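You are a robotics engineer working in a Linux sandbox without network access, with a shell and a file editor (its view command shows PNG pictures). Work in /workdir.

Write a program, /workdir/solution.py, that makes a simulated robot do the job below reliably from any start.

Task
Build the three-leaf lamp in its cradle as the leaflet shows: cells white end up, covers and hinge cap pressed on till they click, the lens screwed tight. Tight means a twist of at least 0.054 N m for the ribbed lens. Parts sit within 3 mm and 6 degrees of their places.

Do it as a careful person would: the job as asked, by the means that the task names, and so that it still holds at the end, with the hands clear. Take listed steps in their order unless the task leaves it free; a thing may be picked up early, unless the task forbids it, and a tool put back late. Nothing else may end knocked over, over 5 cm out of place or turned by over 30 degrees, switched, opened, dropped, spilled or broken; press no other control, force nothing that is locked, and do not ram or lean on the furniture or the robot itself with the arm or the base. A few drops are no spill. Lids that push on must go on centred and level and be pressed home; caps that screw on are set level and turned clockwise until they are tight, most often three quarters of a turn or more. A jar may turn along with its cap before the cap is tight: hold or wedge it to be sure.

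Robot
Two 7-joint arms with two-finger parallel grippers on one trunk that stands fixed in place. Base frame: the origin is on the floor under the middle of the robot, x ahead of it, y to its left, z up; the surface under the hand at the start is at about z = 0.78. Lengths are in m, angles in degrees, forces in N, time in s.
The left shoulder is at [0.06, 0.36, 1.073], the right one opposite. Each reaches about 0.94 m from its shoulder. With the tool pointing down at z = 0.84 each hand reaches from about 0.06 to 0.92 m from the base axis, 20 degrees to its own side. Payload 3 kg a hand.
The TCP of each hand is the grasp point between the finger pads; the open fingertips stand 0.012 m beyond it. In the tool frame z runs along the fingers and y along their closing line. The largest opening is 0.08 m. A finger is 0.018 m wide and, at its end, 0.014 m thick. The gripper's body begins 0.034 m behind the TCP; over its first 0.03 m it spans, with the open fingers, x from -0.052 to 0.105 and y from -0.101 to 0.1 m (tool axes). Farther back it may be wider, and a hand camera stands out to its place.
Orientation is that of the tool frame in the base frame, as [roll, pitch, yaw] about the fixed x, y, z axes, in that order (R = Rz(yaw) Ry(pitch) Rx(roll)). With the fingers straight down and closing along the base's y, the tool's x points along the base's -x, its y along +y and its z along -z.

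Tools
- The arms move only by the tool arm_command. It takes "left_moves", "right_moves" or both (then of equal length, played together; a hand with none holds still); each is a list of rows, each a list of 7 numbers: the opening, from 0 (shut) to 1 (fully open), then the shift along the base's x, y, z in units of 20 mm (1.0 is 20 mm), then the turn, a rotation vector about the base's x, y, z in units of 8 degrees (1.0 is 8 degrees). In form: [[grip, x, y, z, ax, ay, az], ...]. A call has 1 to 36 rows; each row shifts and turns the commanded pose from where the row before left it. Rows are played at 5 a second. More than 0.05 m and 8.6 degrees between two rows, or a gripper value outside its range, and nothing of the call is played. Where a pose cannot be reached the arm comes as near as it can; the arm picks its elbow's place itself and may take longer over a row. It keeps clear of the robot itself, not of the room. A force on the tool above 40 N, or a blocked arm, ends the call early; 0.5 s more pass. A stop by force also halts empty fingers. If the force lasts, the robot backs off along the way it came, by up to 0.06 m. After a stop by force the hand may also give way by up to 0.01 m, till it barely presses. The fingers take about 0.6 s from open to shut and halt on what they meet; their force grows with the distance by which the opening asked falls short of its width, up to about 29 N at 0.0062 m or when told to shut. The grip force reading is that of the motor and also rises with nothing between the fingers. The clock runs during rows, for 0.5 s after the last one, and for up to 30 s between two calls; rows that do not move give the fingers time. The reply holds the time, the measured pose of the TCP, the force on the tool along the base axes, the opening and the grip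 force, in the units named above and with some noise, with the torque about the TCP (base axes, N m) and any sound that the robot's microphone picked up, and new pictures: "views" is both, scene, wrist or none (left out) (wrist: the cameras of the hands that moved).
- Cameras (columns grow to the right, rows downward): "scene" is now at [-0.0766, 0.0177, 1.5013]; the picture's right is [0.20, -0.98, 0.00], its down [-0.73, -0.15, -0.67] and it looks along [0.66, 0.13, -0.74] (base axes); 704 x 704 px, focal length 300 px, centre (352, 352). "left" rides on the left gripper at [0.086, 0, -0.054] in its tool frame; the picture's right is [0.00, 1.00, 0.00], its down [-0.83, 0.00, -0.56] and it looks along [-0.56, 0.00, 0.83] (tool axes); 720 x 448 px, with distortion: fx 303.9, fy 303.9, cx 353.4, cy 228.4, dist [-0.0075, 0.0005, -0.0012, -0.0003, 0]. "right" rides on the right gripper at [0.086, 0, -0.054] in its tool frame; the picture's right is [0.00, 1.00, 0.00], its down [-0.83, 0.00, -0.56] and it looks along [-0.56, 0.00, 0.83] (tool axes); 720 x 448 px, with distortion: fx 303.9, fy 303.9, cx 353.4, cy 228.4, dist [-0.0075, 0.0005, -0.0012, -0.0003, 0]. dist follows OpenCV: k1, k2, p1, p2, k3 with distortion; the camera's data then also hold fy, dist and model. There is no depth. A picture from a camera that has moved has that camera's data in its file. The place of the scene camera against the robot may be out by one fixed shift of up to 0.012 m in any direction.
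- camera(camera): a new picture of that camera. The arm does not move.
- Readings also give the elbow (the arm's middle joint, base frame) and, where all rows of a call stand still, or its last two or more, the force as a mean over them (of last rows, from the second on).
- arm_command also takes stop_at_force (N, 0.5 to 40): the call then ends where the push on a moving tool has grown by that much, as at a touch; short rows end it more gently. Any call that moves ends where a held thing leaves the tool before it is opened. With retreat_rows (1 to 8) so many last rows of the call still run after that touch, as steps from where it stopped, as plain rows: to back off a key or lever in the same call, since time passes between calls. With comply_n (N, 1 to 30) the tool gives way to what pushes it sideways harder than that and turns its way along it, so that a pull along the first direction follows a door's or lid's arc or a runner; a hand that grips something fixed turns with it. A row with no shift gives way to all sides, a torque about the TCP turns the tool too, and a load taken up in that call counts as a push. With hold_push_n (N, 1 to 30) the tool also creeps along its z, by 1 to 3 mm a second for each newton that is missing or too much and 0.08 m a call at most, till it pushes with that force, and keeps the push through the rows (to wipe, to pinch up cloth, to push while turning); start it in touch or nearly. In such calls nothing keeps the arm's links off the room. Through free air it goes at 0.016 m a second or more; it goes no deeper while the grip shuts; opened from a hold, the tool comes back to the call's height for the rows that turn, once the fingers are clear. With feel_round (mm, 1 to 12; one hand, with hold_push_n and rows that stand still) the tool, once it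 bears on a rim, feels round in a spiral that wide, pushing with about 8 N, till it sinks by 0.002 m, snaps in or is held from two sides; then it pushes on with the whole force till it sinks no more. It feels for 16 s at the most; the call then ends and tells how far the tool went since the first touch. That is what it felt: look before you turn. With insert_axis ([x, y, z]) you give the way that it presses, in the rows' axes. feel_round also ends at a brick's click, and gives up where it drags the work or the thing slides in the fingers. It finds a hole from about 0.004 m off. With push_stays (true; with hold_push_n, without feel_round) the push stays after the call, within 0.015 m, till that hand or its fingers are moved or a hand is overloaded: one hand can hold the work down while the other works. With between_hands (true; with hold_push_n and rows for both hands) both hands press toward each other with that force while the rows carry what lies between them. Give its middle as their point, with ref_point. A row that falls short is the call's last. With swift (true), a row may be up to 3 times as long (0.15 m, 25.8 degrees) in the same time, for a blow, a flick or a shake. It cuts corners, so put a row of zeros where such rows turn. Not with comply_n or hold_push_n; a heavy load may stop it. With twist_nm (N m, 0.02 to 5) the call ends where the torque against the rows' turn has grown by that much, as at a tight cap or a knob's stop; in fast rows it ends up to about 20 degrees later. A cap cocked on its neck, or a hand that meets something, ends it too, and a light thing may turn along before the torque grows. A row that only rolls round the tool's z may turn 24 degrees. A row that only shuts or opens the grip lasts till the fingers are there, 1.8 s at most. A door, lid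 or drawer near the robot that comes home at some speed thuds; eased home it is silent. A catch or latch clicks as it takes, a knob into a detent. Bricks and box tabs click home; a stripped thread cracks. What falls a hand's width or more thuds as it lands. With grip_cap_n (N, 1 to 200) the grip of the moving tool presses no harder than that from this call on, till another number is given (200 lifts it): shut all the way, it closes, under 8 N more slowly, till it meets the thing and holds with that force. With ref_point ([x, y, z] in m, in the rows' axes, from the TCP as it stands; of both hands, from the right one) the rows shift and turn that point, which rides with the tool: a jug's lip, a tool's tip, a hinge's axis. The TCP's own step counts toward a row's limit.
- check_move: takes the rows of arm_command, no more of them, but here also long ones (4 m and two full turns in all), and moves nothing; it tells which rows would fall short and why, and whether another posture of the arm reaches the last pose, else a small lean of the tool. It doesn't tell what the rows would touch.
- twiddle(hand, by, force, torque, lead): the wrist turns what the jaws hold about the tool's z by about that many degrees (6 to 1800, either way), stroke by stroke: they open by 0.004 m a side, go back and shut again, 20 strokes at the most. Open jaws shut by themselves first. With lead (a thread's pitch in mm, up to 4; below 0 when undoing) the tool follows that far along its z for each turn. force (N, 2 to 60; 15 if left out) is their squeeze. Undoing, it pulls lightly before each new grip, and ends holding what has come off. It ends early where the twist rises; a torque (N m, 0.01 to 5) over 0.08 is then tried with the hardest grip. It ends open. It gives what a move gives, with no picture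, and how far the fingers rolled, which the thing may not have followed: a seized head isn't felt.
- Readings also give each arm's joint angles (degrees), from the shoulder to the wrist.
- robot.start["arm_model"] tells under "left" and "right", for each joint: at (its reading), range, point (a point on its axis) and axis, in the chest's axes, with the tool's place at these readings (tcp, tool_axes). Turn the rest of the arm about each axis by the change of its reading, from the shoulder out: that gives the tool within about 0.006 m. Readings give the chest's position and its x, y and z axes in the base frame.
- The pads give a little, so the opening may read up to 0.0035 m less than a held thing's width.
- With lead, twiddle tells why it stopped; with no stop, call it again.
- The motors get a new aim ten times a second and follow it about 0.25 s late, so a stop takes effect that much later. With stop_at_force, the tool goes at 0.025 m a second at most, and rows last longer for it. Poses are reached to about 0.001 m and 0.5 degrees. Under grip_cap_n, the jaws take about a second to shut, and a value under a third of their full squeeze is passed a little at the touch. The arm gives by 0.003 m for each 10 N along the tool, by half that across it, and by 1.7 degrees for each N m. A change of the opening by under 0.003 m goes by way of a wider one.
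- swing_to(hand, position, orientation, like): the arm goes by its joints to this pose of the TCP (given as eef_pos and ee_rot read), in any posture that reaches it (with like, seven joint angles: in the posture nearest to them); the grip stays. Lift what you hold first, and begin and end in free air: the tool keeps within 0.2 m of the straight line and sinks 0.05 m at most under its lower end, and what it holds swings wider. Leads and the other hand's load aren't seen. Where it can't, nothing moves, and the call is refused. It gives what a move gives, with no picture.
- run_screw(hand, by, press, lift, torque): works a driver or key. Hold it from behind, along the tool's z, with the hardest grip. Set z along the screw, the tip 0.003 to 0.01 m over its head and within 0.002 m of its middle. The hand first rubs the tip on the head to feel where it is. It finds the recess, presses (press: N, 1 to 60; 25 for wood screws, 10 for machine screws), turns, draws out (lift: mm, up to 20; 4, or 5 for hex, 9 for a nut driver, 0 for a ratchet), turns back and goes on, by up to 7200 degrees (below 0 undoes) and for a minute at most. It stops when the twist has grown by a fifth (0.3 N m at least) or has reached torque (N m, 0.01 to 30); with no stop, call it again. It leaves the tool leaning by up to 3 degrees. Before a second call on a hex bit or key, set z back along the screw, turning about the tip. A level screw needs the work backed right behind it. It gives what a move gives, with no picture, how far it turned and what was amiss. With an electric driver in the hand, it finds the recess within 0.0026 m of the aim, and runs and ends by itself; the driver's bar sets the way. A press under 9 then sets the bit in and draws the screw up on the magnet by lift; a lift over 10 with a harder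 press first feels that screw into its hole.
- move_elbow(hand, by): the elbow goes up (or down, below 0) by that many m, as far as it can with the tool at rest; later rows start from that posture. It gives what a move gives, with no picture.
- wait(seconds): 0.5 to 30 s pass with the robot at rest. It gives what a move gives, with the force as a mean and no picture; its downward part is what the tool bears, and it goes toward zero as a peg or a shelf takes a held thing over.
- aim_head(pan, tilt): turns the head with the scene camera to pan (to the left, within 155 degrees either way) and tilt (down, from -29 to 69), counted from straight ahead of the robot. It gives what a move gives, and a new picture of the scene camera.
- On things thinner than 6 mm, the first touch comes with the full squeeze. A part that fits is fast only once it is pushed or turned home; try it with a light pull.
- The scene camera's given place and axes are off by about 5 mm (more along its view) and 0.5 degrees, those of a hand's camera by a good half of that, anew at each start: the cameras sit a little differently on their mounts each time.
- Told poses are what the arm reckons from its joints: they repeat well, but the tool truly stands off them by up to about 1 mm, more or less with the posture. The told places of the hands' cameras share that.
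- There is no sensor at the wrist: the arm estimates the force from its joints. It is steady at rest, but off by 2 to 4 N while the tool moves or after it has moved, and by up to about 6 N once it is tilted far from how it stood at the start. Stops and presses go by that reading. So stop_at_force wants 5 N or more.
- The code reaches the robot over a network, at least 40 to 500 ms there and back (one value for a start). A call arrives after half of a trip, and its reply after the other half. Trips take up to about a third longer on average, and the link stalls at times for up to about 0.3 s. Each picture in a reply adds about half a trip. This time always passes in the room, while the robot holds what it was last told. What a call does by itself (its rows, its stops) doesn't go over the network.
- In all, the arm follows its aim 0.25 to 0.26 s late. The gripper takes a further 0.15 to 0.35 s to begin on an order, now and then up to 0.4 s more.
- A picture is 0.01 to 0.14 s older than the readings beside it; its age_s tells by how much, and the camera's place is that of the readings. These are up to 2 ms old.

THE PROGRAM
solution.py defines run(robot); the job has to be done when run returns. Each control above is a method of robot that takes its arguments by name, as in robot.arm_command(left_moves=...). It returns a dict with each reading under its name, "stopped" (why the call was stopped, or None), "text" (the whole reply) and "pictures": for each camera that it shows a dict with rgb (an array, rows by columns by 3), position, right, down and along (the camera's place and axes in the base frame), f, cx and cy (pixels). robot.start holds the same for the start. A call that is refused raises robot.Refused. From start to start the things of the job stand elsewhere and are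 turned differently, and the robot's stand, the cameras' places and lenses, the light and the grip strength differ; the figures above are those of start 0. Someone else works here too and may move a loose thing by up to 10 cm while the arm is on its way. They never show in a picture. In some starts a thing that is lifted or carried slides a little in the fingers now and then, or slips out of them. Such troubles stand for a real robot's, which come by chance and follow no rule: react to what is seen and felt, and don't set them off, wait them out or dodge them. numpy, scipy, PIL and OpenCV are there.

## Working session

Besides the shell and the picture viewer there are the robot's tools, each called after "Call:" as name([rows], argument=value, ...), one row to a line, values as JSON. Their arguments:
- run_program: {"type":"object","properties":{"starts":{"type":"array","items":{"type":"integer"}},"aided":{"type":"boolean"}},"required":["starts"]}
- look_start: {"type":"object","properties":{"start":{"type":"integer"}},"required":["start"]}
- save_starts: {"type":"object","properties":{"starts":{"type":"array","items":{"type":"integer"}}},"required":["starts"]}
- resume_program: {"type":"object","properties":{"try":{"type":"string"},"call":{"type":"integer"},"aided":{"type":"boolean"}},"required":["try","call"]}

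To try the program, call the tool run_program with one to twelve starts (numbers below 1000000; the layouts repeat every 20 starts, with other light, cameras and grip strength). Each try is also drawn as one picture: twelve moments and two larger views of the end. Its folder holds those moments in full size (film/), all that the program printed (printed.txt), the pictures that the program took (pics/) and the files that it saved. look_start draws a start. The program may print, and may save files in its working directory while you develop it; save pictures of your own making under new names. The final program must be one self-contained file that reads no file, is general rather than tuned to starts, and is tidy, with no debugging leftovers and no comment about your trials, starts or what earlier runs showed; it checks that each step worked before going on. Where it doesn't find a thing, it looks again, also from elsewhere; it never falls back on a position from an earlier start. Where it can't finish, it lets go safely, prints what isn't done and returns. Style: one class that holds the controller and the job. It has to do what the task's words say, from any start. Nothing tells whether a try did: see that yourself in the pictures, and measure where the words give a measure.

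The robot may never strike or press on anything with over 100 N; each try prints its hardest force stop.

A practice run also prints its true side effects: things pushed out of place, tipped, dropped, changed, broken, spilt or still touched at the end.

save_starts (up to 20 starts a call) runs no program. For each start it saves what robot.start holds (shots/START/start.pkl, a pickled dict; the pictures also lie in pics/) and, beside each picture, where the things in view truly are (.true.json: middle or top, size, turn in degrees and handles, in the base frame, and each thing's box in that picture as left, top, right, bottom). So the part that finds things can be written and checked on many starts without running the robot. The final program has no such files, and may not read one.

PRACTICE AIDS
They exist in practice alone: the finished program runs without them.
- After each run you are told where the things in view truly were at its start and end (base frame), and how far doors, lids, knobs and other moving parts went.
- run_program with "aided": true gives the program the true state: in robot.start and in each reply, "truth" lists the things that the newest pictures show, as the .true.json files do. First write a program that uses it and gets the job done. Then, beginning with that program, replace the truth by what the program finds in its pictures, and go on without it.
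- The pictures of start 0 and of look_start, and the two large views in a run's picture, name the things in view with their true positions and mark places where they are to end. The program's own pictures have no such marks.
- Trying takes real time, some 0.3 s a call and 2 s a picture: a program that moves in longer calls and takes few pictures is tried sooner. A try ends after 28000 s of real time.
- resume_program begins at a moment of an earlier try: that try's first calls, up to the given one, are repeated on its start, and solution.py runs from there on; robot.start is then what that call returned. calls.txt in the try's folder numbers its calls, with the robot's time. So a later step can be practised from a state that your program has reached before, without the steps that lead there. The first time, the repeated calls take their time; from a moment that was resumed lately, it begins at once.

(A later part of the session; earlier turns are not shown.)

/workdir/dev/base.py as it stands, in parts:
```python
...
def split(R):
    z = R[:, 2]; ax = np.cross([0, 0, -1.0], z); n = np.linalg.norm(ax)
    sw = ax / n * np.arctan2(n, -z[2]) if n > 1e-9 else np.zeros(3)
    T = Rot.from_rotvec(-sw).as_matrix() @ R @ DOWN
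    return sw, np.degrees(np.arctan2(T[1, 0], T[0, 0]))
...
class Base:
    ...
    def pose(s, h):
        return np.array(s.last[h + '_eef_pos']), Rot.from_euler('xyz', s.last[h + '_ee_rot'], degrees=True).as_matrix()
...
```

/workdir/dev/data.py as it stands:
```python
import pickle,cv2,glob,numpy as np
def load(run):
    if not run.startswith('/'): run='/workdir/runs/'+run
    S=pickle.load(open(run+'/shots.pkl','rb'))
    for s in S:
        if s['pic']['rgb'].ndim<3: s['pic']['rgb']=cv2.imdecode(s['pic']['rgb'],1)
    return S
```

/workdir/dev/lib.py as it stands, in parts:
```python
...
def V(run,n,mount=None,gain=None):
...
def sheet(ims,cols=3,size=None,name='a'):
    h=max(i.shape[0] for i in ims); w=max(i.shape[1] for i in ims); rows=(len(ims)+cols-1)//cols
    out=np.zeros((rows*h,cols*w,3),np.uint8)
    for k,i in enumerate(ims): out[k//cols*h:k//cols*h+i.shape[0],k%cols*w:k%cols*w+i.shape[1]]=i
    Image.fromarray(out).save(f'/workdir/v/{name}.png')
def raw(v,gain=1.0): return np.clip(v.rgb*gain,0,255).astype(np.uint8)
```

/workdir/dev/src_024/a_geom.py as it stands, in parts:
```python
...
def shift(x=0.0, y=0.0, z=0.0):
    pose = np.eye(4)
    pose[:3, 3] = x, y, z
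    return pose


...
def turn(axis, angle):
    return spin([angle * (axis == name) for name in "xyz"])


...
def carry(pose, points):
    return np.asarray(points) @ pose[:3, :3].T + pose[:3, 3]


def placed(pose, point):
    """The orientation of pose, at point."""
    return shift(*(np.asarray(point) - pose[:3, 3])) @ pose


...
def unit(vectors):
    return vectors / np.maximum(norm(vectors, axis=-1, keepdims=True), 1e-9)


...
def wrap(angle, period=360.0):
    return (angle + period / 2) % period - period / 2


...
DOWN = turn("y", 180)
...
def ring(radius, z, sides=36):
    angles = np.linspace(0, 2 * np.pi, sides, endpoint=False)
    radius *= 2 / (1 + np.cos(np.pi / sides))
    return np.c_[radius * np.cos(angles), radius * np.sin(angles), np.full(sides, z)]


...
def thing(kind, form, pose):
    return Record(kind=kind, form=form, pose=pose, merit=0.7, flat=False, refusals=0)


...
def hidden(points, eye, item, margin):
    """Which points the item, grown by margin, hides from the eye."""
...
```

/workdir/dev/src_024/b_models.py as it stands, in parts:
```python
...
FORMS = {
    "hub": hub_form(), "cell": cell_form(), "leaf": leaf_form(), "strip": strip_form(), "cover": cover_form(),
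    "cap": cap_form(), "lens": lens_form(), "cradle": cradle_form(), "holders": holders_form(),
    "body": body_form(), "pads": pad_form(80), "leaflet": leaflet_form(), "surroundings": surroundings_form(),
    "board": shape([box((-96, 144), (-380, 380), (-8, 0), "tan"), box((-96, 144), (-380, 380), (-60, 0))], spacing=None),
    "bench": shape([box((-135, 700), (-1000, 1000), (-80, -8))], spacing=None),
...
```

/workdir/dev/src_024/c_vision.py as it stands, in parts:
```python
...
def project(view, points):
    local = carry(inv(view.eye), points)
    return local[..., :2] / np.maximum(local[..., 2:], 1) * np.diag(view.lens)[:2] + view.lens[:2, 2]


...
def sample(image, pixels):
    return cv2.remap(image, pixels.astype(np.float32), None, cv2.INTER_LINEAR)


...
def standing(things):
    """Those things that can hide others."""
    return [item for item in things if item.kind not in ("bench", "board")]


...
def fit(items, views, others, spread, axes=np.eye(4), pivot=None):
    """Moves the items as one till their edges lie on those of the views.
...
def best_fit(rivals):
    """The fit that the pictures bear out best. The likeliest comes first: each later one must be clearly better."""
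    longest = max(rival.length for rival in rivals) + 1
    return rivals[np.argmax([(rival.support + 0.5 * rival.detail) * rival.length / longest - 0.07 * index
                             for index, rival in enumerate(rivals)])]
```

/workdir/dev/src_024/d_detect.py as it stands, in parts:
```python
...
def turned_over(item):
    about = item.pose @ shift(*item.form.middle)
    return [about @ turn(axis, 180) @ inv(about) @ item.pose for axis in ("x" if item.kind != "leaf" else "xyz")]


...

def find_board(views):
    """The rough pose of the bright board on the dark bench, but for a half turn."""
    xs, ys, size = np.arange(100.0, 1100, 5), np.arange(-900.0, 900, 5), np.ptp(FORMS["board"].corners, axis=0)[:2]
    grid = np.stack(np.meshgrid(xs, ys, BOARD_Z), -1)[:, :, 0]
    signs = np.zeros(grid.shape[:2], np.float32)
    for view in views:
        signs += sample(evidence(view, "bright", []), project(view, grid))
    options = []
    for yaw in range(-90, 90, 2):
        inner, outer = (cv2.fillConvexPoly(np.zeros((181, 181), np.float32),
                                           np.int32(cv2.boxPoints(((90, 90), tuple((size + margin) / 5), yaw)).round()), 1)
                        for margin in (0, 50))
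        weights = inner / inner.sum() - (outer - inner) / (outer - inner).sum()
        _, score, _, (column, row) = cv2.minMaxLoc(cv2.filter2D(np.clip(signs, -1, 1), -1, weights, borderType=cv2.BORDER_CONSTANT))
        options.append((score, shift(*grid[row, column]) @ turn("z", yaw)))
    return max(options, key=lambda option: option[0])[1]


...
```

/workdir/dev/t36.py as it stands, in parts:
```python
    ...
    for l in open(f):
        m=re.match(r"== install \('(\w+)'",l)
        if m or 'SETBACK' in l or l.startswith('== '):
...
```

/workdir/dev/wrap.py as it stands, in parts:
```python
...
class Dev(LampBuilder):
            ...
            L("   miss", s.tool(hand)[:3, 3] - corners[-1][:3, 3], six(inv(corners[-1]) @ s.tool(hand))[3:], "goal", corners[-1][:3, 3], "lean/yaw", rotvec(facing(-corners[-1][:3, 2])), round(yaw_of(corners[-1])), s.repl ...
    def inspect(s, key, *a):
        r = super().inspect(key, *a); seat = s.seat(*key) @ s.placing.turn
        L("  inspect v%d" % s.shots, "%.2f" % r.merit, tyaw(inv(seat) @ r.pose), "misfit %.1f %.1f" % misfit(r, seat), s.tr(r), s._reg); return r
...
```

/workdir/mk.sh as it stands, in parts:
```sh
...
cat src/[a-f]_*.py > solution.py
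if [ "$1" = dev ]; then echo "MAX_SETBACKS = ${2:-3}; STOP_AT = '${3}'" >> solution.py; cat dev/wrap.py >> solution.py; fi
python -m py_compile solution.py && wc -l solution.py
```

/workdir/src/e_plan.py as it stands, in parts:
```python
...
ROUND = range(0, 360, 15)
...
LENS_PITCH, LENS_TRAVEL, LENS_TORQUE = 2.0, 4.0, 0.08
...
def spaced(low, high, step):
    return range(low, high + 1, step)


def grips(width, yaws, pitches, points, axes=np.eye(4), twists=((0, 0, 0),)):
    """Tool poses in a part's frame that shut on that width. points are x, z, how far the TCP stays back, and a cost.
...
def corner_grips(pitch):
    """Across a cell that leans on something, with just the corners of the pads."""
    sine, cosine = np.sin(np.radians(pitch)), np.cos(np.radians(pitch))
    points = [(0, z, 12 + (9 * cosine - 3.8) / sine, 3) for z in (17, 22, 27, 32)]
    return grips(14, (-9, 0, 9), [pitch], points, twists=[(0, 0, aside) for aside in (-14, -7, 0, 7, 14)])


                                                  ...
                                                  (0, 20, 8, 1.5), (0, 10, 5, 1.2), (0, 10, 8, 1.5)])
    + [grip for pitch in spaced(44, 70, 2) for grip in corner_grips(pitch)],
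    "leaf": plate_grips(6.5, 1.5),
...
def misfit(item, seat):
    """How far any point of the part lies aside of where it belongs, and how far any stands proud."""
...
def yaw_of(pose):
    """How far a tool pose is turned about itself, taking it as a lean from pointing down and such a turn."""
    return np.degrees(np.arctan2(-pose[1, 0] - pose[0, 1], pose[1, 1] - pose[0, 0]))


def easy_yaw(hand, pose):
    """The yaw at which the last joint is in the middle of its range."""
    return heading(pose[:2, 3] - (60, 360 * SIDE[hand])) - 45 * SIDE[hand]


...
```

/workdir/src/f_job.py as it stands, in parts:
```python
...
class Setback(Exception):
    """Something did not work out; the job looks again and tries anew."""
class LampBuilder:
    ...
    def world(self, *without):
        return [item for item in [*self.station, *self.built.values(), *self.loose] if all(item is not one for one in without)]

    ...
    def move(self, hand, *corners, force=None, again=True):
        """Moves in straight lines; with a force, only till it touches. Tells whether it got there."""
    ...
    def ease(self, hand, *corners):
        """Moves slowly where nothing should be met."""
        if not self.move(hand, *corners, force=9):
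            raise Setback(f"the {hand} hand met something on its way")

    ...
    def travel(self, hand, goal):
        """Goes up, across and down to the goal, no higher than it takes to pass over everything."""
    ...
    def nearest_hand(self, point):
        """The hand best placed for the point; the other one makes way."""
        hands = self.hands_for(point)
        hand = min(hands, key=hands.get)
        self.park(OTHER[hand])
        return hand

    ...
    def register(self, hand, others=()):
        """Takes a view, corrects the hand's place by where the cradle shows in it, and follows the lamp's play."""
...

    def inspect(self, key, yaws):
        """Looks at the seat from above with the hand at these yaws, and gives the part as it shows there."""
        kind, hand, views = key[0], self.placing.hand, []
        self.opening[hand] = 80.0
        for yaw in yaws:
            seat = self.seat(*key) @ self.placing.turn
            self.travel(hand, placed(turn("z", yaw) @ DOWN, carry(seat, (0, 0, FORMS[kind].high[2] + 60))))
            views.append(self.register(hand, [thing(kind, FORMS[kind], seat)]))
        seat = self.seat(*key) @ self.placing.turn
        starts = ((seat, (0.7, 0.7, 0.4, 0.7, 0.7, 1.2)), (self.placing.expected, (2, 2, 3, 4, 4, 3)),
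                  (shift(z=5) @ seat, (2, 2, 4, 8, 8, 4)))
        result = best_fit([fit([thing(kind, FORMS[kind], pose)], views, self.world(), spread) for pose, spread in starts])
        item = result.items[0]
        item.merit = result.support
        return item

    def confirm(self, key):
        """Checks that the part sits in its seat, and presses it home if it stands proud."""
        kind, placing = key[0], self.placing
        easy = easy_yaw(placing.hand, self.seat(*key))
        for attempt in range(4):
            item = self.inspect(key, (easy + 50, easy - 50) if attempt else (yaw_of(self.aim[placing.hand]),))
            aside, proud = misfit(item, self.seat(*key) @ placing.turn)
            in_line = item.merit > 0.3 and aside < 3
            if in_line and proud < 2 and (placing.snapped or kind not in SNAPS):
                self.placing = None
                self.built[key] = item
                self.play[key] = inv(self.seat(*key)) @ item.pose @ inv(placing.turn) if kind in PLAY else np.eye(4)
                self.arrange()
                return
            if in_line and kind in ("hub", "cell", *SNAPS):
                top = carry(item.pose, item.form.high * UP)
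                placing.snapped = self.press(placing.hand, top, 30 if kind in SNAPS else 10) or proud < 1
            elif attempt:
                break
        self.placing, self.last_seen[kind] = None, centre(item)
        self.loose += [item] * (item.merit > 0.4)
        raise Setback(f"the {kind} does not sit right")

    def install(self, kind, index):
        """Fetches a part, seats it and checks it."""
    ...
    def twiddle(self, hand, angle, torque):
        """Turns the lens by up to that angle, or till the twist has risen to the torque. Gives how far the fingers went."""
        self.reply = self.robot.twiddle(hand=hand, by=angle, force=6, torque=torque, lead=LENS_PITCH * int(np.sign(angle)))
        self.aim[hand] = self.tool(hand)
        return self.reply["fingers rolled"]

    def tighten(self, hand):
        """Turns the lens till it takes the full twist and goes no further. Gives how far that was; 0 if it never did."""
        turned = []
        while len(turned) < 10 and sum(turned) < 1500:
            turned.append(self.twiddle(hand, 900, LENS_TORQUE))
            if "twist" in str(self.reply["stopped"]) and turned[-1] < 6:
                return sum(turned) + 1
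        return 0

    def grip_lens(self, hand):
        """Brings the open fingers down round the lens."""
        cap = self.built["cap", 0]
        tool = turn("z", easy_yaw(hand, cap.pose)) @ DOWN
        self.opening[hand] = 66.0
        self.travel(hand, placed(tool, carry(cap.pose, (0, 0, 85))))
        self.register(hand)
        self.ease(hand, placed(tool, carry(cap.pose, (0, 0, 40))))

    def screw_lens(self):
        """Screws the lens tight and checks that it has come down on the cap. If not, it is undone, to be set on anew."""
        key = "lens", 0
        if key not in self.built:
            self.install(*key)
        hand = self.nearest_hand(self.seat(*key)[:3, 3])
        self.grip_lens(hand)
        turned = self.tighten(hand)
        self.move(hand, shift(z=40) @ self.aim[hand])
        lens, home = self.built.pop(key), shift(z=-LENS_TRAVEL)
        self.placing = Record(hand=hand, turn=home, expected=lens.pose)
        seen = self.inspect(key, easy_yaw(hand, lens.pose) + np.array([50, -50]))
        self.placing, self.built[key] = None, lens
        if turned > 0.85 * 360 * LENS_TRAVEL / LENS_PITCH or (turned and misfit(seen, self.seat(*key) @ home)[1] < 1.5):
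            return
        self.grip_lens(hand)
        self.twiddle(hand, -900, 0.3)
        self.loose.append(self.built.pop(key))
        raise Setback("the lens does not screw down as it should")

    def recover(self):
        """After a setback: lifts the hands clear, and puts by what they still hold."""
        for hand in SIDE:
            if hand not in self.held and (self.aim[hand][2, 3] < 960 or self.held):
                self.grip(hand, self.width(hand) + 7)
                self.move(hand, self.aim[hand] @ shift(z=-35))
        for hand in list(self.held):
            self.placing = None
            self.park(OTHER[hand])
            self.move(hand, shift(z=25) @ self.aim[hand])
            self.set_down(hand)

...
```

```bash
cd /workdir && python - <<'EOF'
p='src/f_job.py'; s=open(p).read()
old=s[s.index("    def tighten(self"):s.index("    def recover(self")]
new='''    def tighten(self, hand):
        """Turns the lens till it takes the full twist and goes no further. Gives how far that was, or None if it never did."""
        turned = []
        while len(turned) < 10 and sum(turned) < 1500:
            turned.append(self.twiddle(hand, 900, LENS_TORQUE))
            if "twist" in str(self.reply["stopped"]) and turned[-1] < 6:
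                return sum(turned)
        return None

    def straddle_lens(self, hand):
        """Brings the open fingers down round the lens."""
        cap = self.built["cap", 0]
        tool = turn("z", easy_yaw(hand, cap.pose)) @ DOWN
        self.opening[hand] = 66.0
        self.travel(hand, placed(tool, carry(cap.pose, (0, 0, 85))))
        self.register(hand)
        self.ease(hand, placed(tool, carry(cap.pose, (0, 0, 40))))

    def lens_is_down(self, hand):
        """Whether the lens shows at the bottom of its thread."""
        key, home = ("lens", 0), shift(z=-LENS_TRAVEL)
        lens = self.built.pop(key)
        try:
            seen = self.inspect(hand, key, home, lens.pose, easy_yaw(hand, lens.pose) + np.array([50, -50]))
        finally:
            self.built[key] = lens
        return misfit(seen, self.seat(*key) @ home)[1] < 1.8

    def screw_lens(self):
        """Screws the lens tight. One that binds early or never takes is undone, to be set on anew."""
        key = "lens", 0
        if key not in self.built:
            self.install(*key)
        hand = self.nearest_hand(self.seat(*key)[:3, 3])
        self.straddle_lens(hand)
        turned = self.tighten(hand)
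        self.move(hand, shift(z=40) @ self.aim[hand])
        if turned is None or not (turned / 360 * LENS_PITCH > 0.85 * LENS_TRAVEL or self.lens_is_down(hand)):
            self.straddle_lens(hand)
            self.twiddle(hand, -900, 0.3)
            self.loose.append(self.built.pop(key))
            raise Setback("the lens does not screw down as it should")

'''
s=s.replace(old,new)
old=s[s.index("    def inspect(self"):s.index("    def confirm(self")]
new='''    def inspect(self, hand, key, offset, left_at, yaws):
        """Looks at the seat from above with the hand at these yaws, and gives the part as it shows there.

        The part should sit at that offset from the seat; left_at is where it was let go.
        """
        kind, views = key[0], []
        self.opening[hand] = 80.0
        for yaw in yaws:
            seat = self.seat(*key) @ offset
            self.travel(hand, placed(turn("z", yaw) @ DOWN, carry(seat, (0, 0, FORMS[kind].high[2] + 60))))
            views.append(self.register(hand, [thing(kind, FORMS[kind], seat)]))
        seat = self.seat(*key) @ offset
        starts = ((seat, (0.7, 0.7, 0.4, 0.7, 0.7, 1.2)), (left_at, (2, 2, 3, 4, 4, 3)), (shift(z=5) @ seat, (2, 2, 4, 8, 8, 4)))
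        result = best_fit([fit([thing(kind, FORMS[kind], pose)], views, self.world(), spread) for pose, spread in starts])
        item = result.items[0]
        item.merit, item.views = result.support, views
        return item

'''
s=s.replace(old,new)
s=s.replace('''            item = self.inspect(key, (easy + 50, easy - 50) if attempt else (yaw_of(self.aim[placing.hand]),))
''','''            yaws = (easy + 50, easy - 50) if attempt else (yaw_of(self.aim[placing.hand]),)
            item = self.inspect(placing.hand, key, placing.turn, placing.expected, yaws)
''')
open(p,'w').write(s)
p='dev/wrap.py'; s=open(p).read()
s=s.replace('''    def inspect(s, key, *a):
        r = super().inspect(key, *a); seat = s.seat(*key) @ s.placing.turn''','''    def inspect(s, hand, key, offset, *a):
        r = super().inspect(hand, key, offset, *a); seat = s.seat(*key) @ offset''')
open(p,'w').write(s)
EOF
cat > dev/t42.py <<'EOF'
from lib import *
for run in sorted(glob.glob('/workdir/runs/02[34]_*')):
    run=run.split('/')[-1]; out=[]
    lines=open(f'/workdir/runs/{run}/log.txt').read().split('\n'); cur=None
    for l in lines:
        if l.startswith('== install'): cur=eval(l[11:l.index(')')+1])
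        if l.startswith('  inspect') and cur[0]=='cell':
            v=V(run,int(l.split()[1][1:])); seat=v.built['hub',0].pose@turn('z',120*cur[1]+60)@shift(14.5,0,36)
            it=thing('cell',FORMS['cell'],seat); it=fit([it],[v],v.world,(.7,.7,.4,.7,.7,1.2)).items[0]
            band=carry(it.pose,ring(7,44.9,24)); low=carry(it.pose,ring(7,41,24))
            def share(P):
                ok=((v.eye[:3,3]-P)*(P-P.mean(0))).sum(1)/norm(v.eye[:3,3]-P,axis=1)/7>0.25
                for o in standing(v.world)+v.fingers: ok&=~hidden(P,v.eye[:3,3],o,0.3)
                px=project(v,P[ok])[None]
                return (ok.sum(),sample(v.colours[3],px).mean(),sample(v.colours[2],px).mean()) if ok.any() else (0,0,0)
            out.append('%d w%.2f p%.2f'%share(band)+' (%d %.2f %.2f)'%share(low))
    print(run,out)
EOF
cd dev; python t42.py
```

```text
023_start0 ['7 w0.00 p0.00 (7 0.00 0.84)', '8 w0.00 p0.00 (8 0.00 0.85)', '8 w0.00 p0.00 (8 0.00 0.72)']
023_start1 ['8 w0.00 p0.00 (8 0.00 0.82)', '8 w0.00 p0.00 (8 0.00 0.88)', '9 w0.00 p0.00 (9 0.00 0.78)']
023_start19 ['8 w0.01 p0.00 (7 0.00 0.63)', '8 w0.00 p0.80 (8 0.00 0.80)', '8 w0.00 p0.00 (8 0.00 0.58)']
023_start4 ['8 w0.01 p0.00 (8 0.00 0.58)', '8 w0.00 p0.00 (8 0.00 0.70)', '7 w0.00 p0.00 (7 0.00 0.84)']
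023_start8 ['8 w0.00 p0.00 (7 0.00 0.71)', '8 w0.00 p0.00 (8 0.00 0.69)', '8 w0.48 p0.00 (8 0.01 0.76)']
023_start9 ['8 w0.00 p0.00 (8 0.00 0.68)', '8 w0.00 p0.00 (8 0.00 0.79)', '8 w0.00 p0.00 (7 0.00 0.87)']
024_start15 ['8 w0.01 p0.00 (8 0.00 0.64)', '8 w0.00 p0.00 (8 0.00 0.82)', '8 w0.00 p0.00 (8 0.00 0.82)']
024_start17 ['8 w0.07 p0.30 (8 0.03 0.25)', '8 w0.02 p0.31 (8 0.00 0.64)', '9 w0.00 p0.00 (8 0.00 0.87)']
024_start3 ['8 w0.00 p0.00 (8 0.00 0.85)', '8 w0.00 p0.00 (8 0.00 0.89)', '9 w0.00 p0.00 (9 0.00 0.74)']
024_start6 ['8 w0.03 p0.00 (7 0.00 0.86)', '8 w0.00 p0.66 (8 0.00 1.00)', '8 w0.00 p0.00 (8 0.00 0.82)']
024_start8 ['8 w0.00 p0.00 (8 0.00 0.81)', '8 w0.00 p0.00 (8 0.00 0.72)', '9 w0.00 p0.00 (8 0.00 0.68)']
024_start9 ['8 w0.01 p0.00 (8 0.00 0.75)', '8 w0.00 p0.00 (8 0.00 0.84)', '8 w0.00 p0.00 (7 0.00 0.86)']
```

```bash
cd /workdir/dev && cat > t43.py <<'EOF'
from lib import *
ims=[]
for run,k in (('023_start0',0),('023_start19',1),('024_start17',0),('024_start17',1),('024_start6',1),('023_start8',2)):
    lines=open(f'/workdir/runs/{run}/log.txt').read().split('\n'); cur=None
    for l in lines:
        if l.startswith('== install'): cur=eval(l[11:l.index(')')+1])
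        if l.startswith('  inspect') and cur==('cell',k):
            v=V(run,int(l.split()[1][1:])); seat=v.built['hub',0].pose@turn('z',120*cur[1]+60)@shift(14.5,0,36)
            x,y=project(v,carry(seat,(0,0,44))).astype(int)
            ims.append(cv2.resize(raw(v)[y-35:y+35,x-35:x+35],None,fx=5,fy=5,interpolation=cv2.INTER_CUBIC))
sheet(ims,3)
EOF
python t43.py
```

```text
(no output)
```

View /workdir/v/a.png

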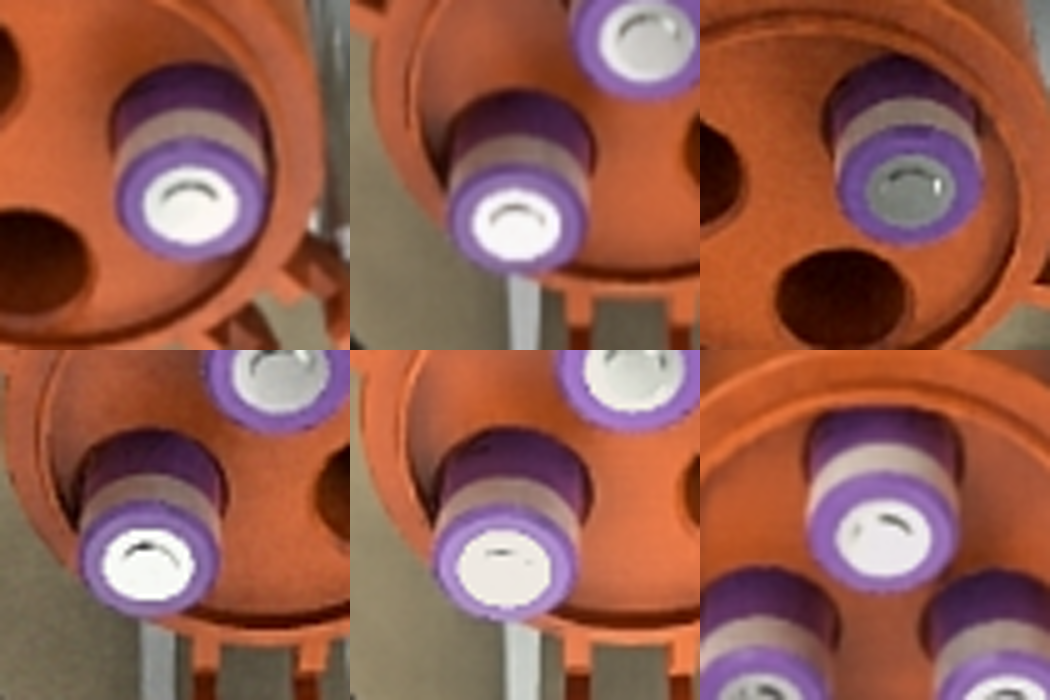

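```bash
cd /workdir && python - <<'EOF'
p='src/d_detect.py'; s=open(p).read()
s=s.replace('''def find_board(views):''','''def band_contrast(cell, views):
    """How many times paler the cell shows where its white band should be than just below."""
    ratios = []
    for view in views:
        band, below = (carry(cell.pose, ring(7, z)) for z in (44.9, 40.5))
        front = (unit(view.eye[:3, 3] - band) * unit(band - band.mean(0))).sum(1) > 0.1
        if front.any():
            pale, purple = (sample(view.rgb, project(view, points[front])[None])[0, :, 1] + 5 for points in (band, below))
            ratios += list(pale / purple)
    return np.median(ratios or [1])


def find_board(views):''')
open(p,'w').write(s)
EOF
cd dev; python - <<'EOF'
s=open('t42.py').read()
s=s[:s.index("            band=carry")]+"            out.append('%.2f/%.2f'%(band_contrast(it,[v]),band_contrast(thing('cell',it.form,it.pose@shift(z=-4)),[v])))\n    print(run,out)\n"
open('t42.py','w').write(s)
EOF
python t42.py
```

```text
023_start0 ['2.97/1.63', '2.90/1.38', '2.68/1.39']
023_start1 ['3.04/1.91', '2.77/1.38', '2.89/1.42']
023_start19 ['3.01/1.99', '1.45/0.53', '2.71/1.54']
023_start4 ['2.82/1.67', '2.45/1.55', '2.31/1.35']
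023_start8 ['2.90/1.97', '2.53/1.54', '3.03/1.82']
023_start9 ['2.79/1.67', '2.60/1.48', '2.84/1.29']
024_start15 ['2.82/1.60', '2.55/1.43', '2.68/1.26']
024_start17 ['1.27/1.60', '1.35/1.31', '2.65/1.30']
024_start3 ['2.88/1.58', '2.73/1.37', '2.80/1.25']
024_start6 ['2.95/1.54', '1.39/0.89', '2.80/1.34']
024_start8 ['2.72/1.34', '2.64/1.46', '2.55/1.49']
024_start9 ['2.98/1.69', '2.77/1.45', '2.84/1.27']
```

```bash
cd /workdir && python - <<'EOF'
p='src/d_detect.py'; s=open(p).read()
old=s[s.index("def band_contrast"):s.index("def find_board")]
s=s.replace(old,'''def band_shows(cell, views):
    """Whether a band breaks the cell's purple just below its upper end."""
    shares = []
    for view, z in product(views, np.arange(42.0, 47.5, 0.5)):
        points = carry(cell.pose, ring(7, z))
        front = (unit(view.eye[:3, 3] - points) * unit(points - points.mean(0))).sum(1)
        shares.append(sample(view.colours[cell.form.main], project(view, points[np.argsort(-front)[:7]])[None]).mean())
    return min(shares)


''')
open(p,'w').write(s)
EOF
cd dev; python - <<'EOF'
s=open('t42.py').read()
s=s[:s.index("            out.append('%.2f/")]+"            out.append('%.2f %s'%(band_shows(it,[v]),six(inv(seat)@it.pose).round(1)))\n    print(run,out)\n"
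open('t42.py','w').write(s)
EOF
python t42.py
```

```text
023_start0 ['0.00 [ 0.7 -0.2  0.   0.1  0.3 -0. ]', '0.00 [ 0.5  0.2  0.1 -0.2  0.3  0. ]', '0.00 [ 0.5  0.   0.2 -0.   0.4  0. ]']
023_start1 ['0.00 [ 1.9 -0.6 -0.2  0.3  1.   0. ]', '0.00 [ 1.5 -0.2  0.2 -0.   0.7 -0. ]', '0.00 [ 1.1 -0.1  0.3  0.1  0.6  0. ]']
023_start19 ['0.00 [ 1.9 -0.6 -0.2  0.2  1.   0. ]', '0.13 [ 0.6 -0.5 -0.   0.3  0.2  0. ]', '0.00 [ 0.2  0.1  0.1 -0.1  0.2 -0. ]']
023_start4 ['0.00 [ 1.6  0.1 -0.3 -0.   0.8  0. ]', '0.00 [ 1.7 -0.3  0.2 -0.   0.9  0. ]', '0.00 [ 1.1 -0.2  0.3  0.   0.6  0. ]']
023_start8 ['0.00 [ 1.2  0.  -0.2 -0.1  0.6  0. ]', '0.00 [ 0.9  0.1  0.2 -0.1  0.5  0. ]', '0.00 [ 1.2 -0.2 -0.3  0.1  0.6 -0. ]']
023_start9 ['0.00 [ 1.6  0.1 -0.2  0.   0.8  0. ]', '0.00 [ 1.9 -0.3  0.2  0.   0.9  0. ]', '0.00 [ 1.2  0.3  0.3 -0.1  0.6  0. ]']
024_start15 ['0.00 [ 1.9  0.3 -0.4 -0.2  0.9  0. ]', '0.00 [ 1.7 -0.2  0.2 -0.   0.9  0. ]', '0.00 [ 1.4  0.2  0.4 -0.1  0.7  0. ]']
024_start17 ['0.01 [ 0.4 -0.1 -0.1  0.   0.2 -0. ]', '0.02 [ 0.5  0.1  0.1 -0.1  0.2  0. ]', '0.00 [ 1.5 -0.6  0.4  0.2  0.7 -0. ]']
024_start3 ['0.00 [ 1.5 -0.4 -0.2  0.2  0.7 -0. ]', '0.00 [ 1.2 -0.1  0.1 -0.   0.6  0. ]', '0.00 [ 1.  -0.3  0.3  0.1  0.6 -0. ]']
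024_start6 ['0.00 [ 0.9  0.1 -0.1  0.   0.4  0. ]', '0.01 [ 0.9 -1.  -0.1  0.4  0.4  0. ]', '0.00 [ 0.8  0.6  0.2 -0.3  0.5  0. ]']
024_start8 ['0.00 [ 0.4  0.1  0.1 -0.2  0.4 -0. ]', '0.00 [ 0.7  0.6  0.3 -0.3  0.4 -0. ]', '0.00 [ 0.3  0.   0.1 -0.   0.1  0. ]']
024_start9 ['0.00 [ 2.2 -0.2 -0.3  0.1  1.1  0. ]', '0.00 [ 1.3  0.5  0.3 -0.4  0.7 -0. ]', '0.00 [ 0.6  0.2  0.2 -0.1  0.3  0. ]']
```

```bash
cd /workdir && grep -A14 "install ('cell', [01])" runs/024_start9/log.txt | grep -E "inspect|held|==" | cut -c1-200; python - <<'EOF'
import pickle,numpy as np
d=pickle.load(open('/workdir/runs/024_start9/v044.pkl','rb'))
for t in d['truth']:
    if t['name'].split()[-1] in('cell','hub','cradle'): print(t['name'],t['centre'],t.get('yaw'),t.get('tilt'))
print(d['built']['hub',0][1][:3,3])
EOF
```

```text
== install ('cell', 0) call 50 t 96.2 cpu 31 v 20
   held v24 change [ 0.  -0.  -0.3 -0.1  1.6 -0. ] to place (0.2 -1.0 64.1 | yaw 0.0 tilt 1.5) e-t [-0.1 -0.5 -1.1] y-50.0 t1 bias [-0.1  0.1  0.4] hub [-0.1 -0.1  0.1]
   held v25 change [ 0.3 -0.  -0.2 -0.3  0.2 -0. ] to place (-0.9 -0.6 42.0 | yaw 0.1 tilt 0.3) e-t [-0.8  0.  -1.1] y-50.0 t2 bias [0.1 0.1 0.3] hub [ 0.   0.1 -0. ]
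   held v26 change [ 0.2  0.  -0.1 -0.  -0.2 -0.1] to place (-0.8 -0.7 38.4 | yaw 0.1 tilt 0.2) e-t [-0.9  0.2 -0.8] y-50.0 t2 bias [-0.1  0.5  0.3] hub [0.1 0.1 0. ]
   held v27 change [-0.   0.   0.   0.1  0.  -0. ] to place (-0.4 0.2 38.5 | yaw -0.4 tilt 0.8) e-t [-0.8  0.2 -0.7] y-50.0 t2 bias [0.1 0.3 0.2] hub [ 0.  0. -0.]
   held v28 change [ 0.3 -0.1 -0.2  0.1  0.4 -0. ] to place (0.1 -0.6 10.0 | yaw -0.4 tilt 1.0) e-t [-0.2  0.7 -0.2] y-50.0 t2 bias [0.1 0.2 0.1] hub [ 0.6  0.3 -0.2]
  inspect v29 0.78 (-0.1 0.0 0.1 | yaw -0.0 tilt 0.1) misfit 0.1 0.1 e-t [-0.6 -0.7 -1.8] y-47.0 t2 bias [0.1 0.  0.2] hub [-1.1  1.5 -0.4]
== install ('cell', 1) call 76 t 127.5 cpu 36 v 29
   held v33 change [ 0.4 -0.1 -1.  -0.5  1.5  0. ] to place (0.6 -0.7 64.6 | yaw 0.4 tilt 1.5) e-t [ 0.2 -0.4 -0.5] y-155.0 t2 bias [0.2 0.2 0.3] hub [-1.3  1.6 -0.3]
   held v34 change [ 0.2  0.  -0.1  0.2  0.1  0. ] to place (0.3 -0.2 41.8 | yaw -0.0 tilt 0.2) e-t [-0.2  0.1 -0.2] y-155.0 t3 bias [0.4 0.2 0.5] hub [-1.1  1.8 -0.5]
   held v35 change [-0.   0.  -0.   0.   0.   0.1] to place (0.4 0.0 38.9 | yaw -0.1 tilt 0.6) e-t [-0.3 -0.  -1.2] y-155.0 t4 bias [0.2 0.2 0.2] hub [-1.1  1.8 -0.5]
   held v36 change [ 0.2 -0.1 -0.1  0.3 -0.  -0. ] to place (0.3 0.2 10.3 | yaw -0.1 tilt 0.9) e-t [-0.2  0.3 -0.8] y-155.0 t4 bias [0.3 0.2 0.2] hub [-0.7  1.3  0.4]
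  inspect v37 0.61 (-0.0 0.2 0.1 | yaw -0.0 tilt 0.2) misfit 0.4 0.1 e-t [-0.3 -0.4 -1.3] y-156.0 t1 bias [0.2 0.2 0. ] hub [-0.1 -0.1  0.5]
== install ('cell', 2) call 100 t 158.3 cpu 40 v 37
orange hub [0.648, 0.005, 0.833] 31.0 0
purple cell [0.658, 0.013, 0.857] -46.0 0
purple cell [0.636, -0.001, 0.857] -156.0 0
purple cell [0.658, -0.013, 0.866] -82.0 2
lamp cradle [0.672, 0.0, 0.825] -90.0 0
[ 6.50730923e+02 -1.70911915e-01  7.95464953e+02]
```

```bash
cd /workdir && python - <<'EOF'
p='src/d_detect.py'; s=open(p).read()
s=s.replace("    return min(shares)\n","    return min(shares) < 0.35\n")
open(p,'w').write(s)
p='src/e_plan.py'; s=open(p).read()
s=s.replace('''    + [grip for pitch in spaced(44, 70, 2) for grip in corner_grips(pitch)],''','''    + grips(14, ROUND, [180], [(0, 5, 9, 2)]) + [grip for pitch in spaced(44, 70, 2) for grip in corner_grips(pitch)],''')
open(p,'w').write(s)
p='src/f_job.py'; s=open(p).read()
s=s.replace('''        item.merit, item.views = result.support, views
        return item
''','''        item.merit = result.support
        if kind == "cell" and not band_shows(item, views):
            item.pose = turned_over(item)[0]
        return item
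''')
s=s.replace("in_line = item.merit > 0.3 and aside < 3","in_line = item.merit > 0.3 and aside < 3 and item.pose[2, 2] > 0")
open(p,'w').write(s)
EOF
./mk.sh dev 4
```

```text
1838 solution.py
```

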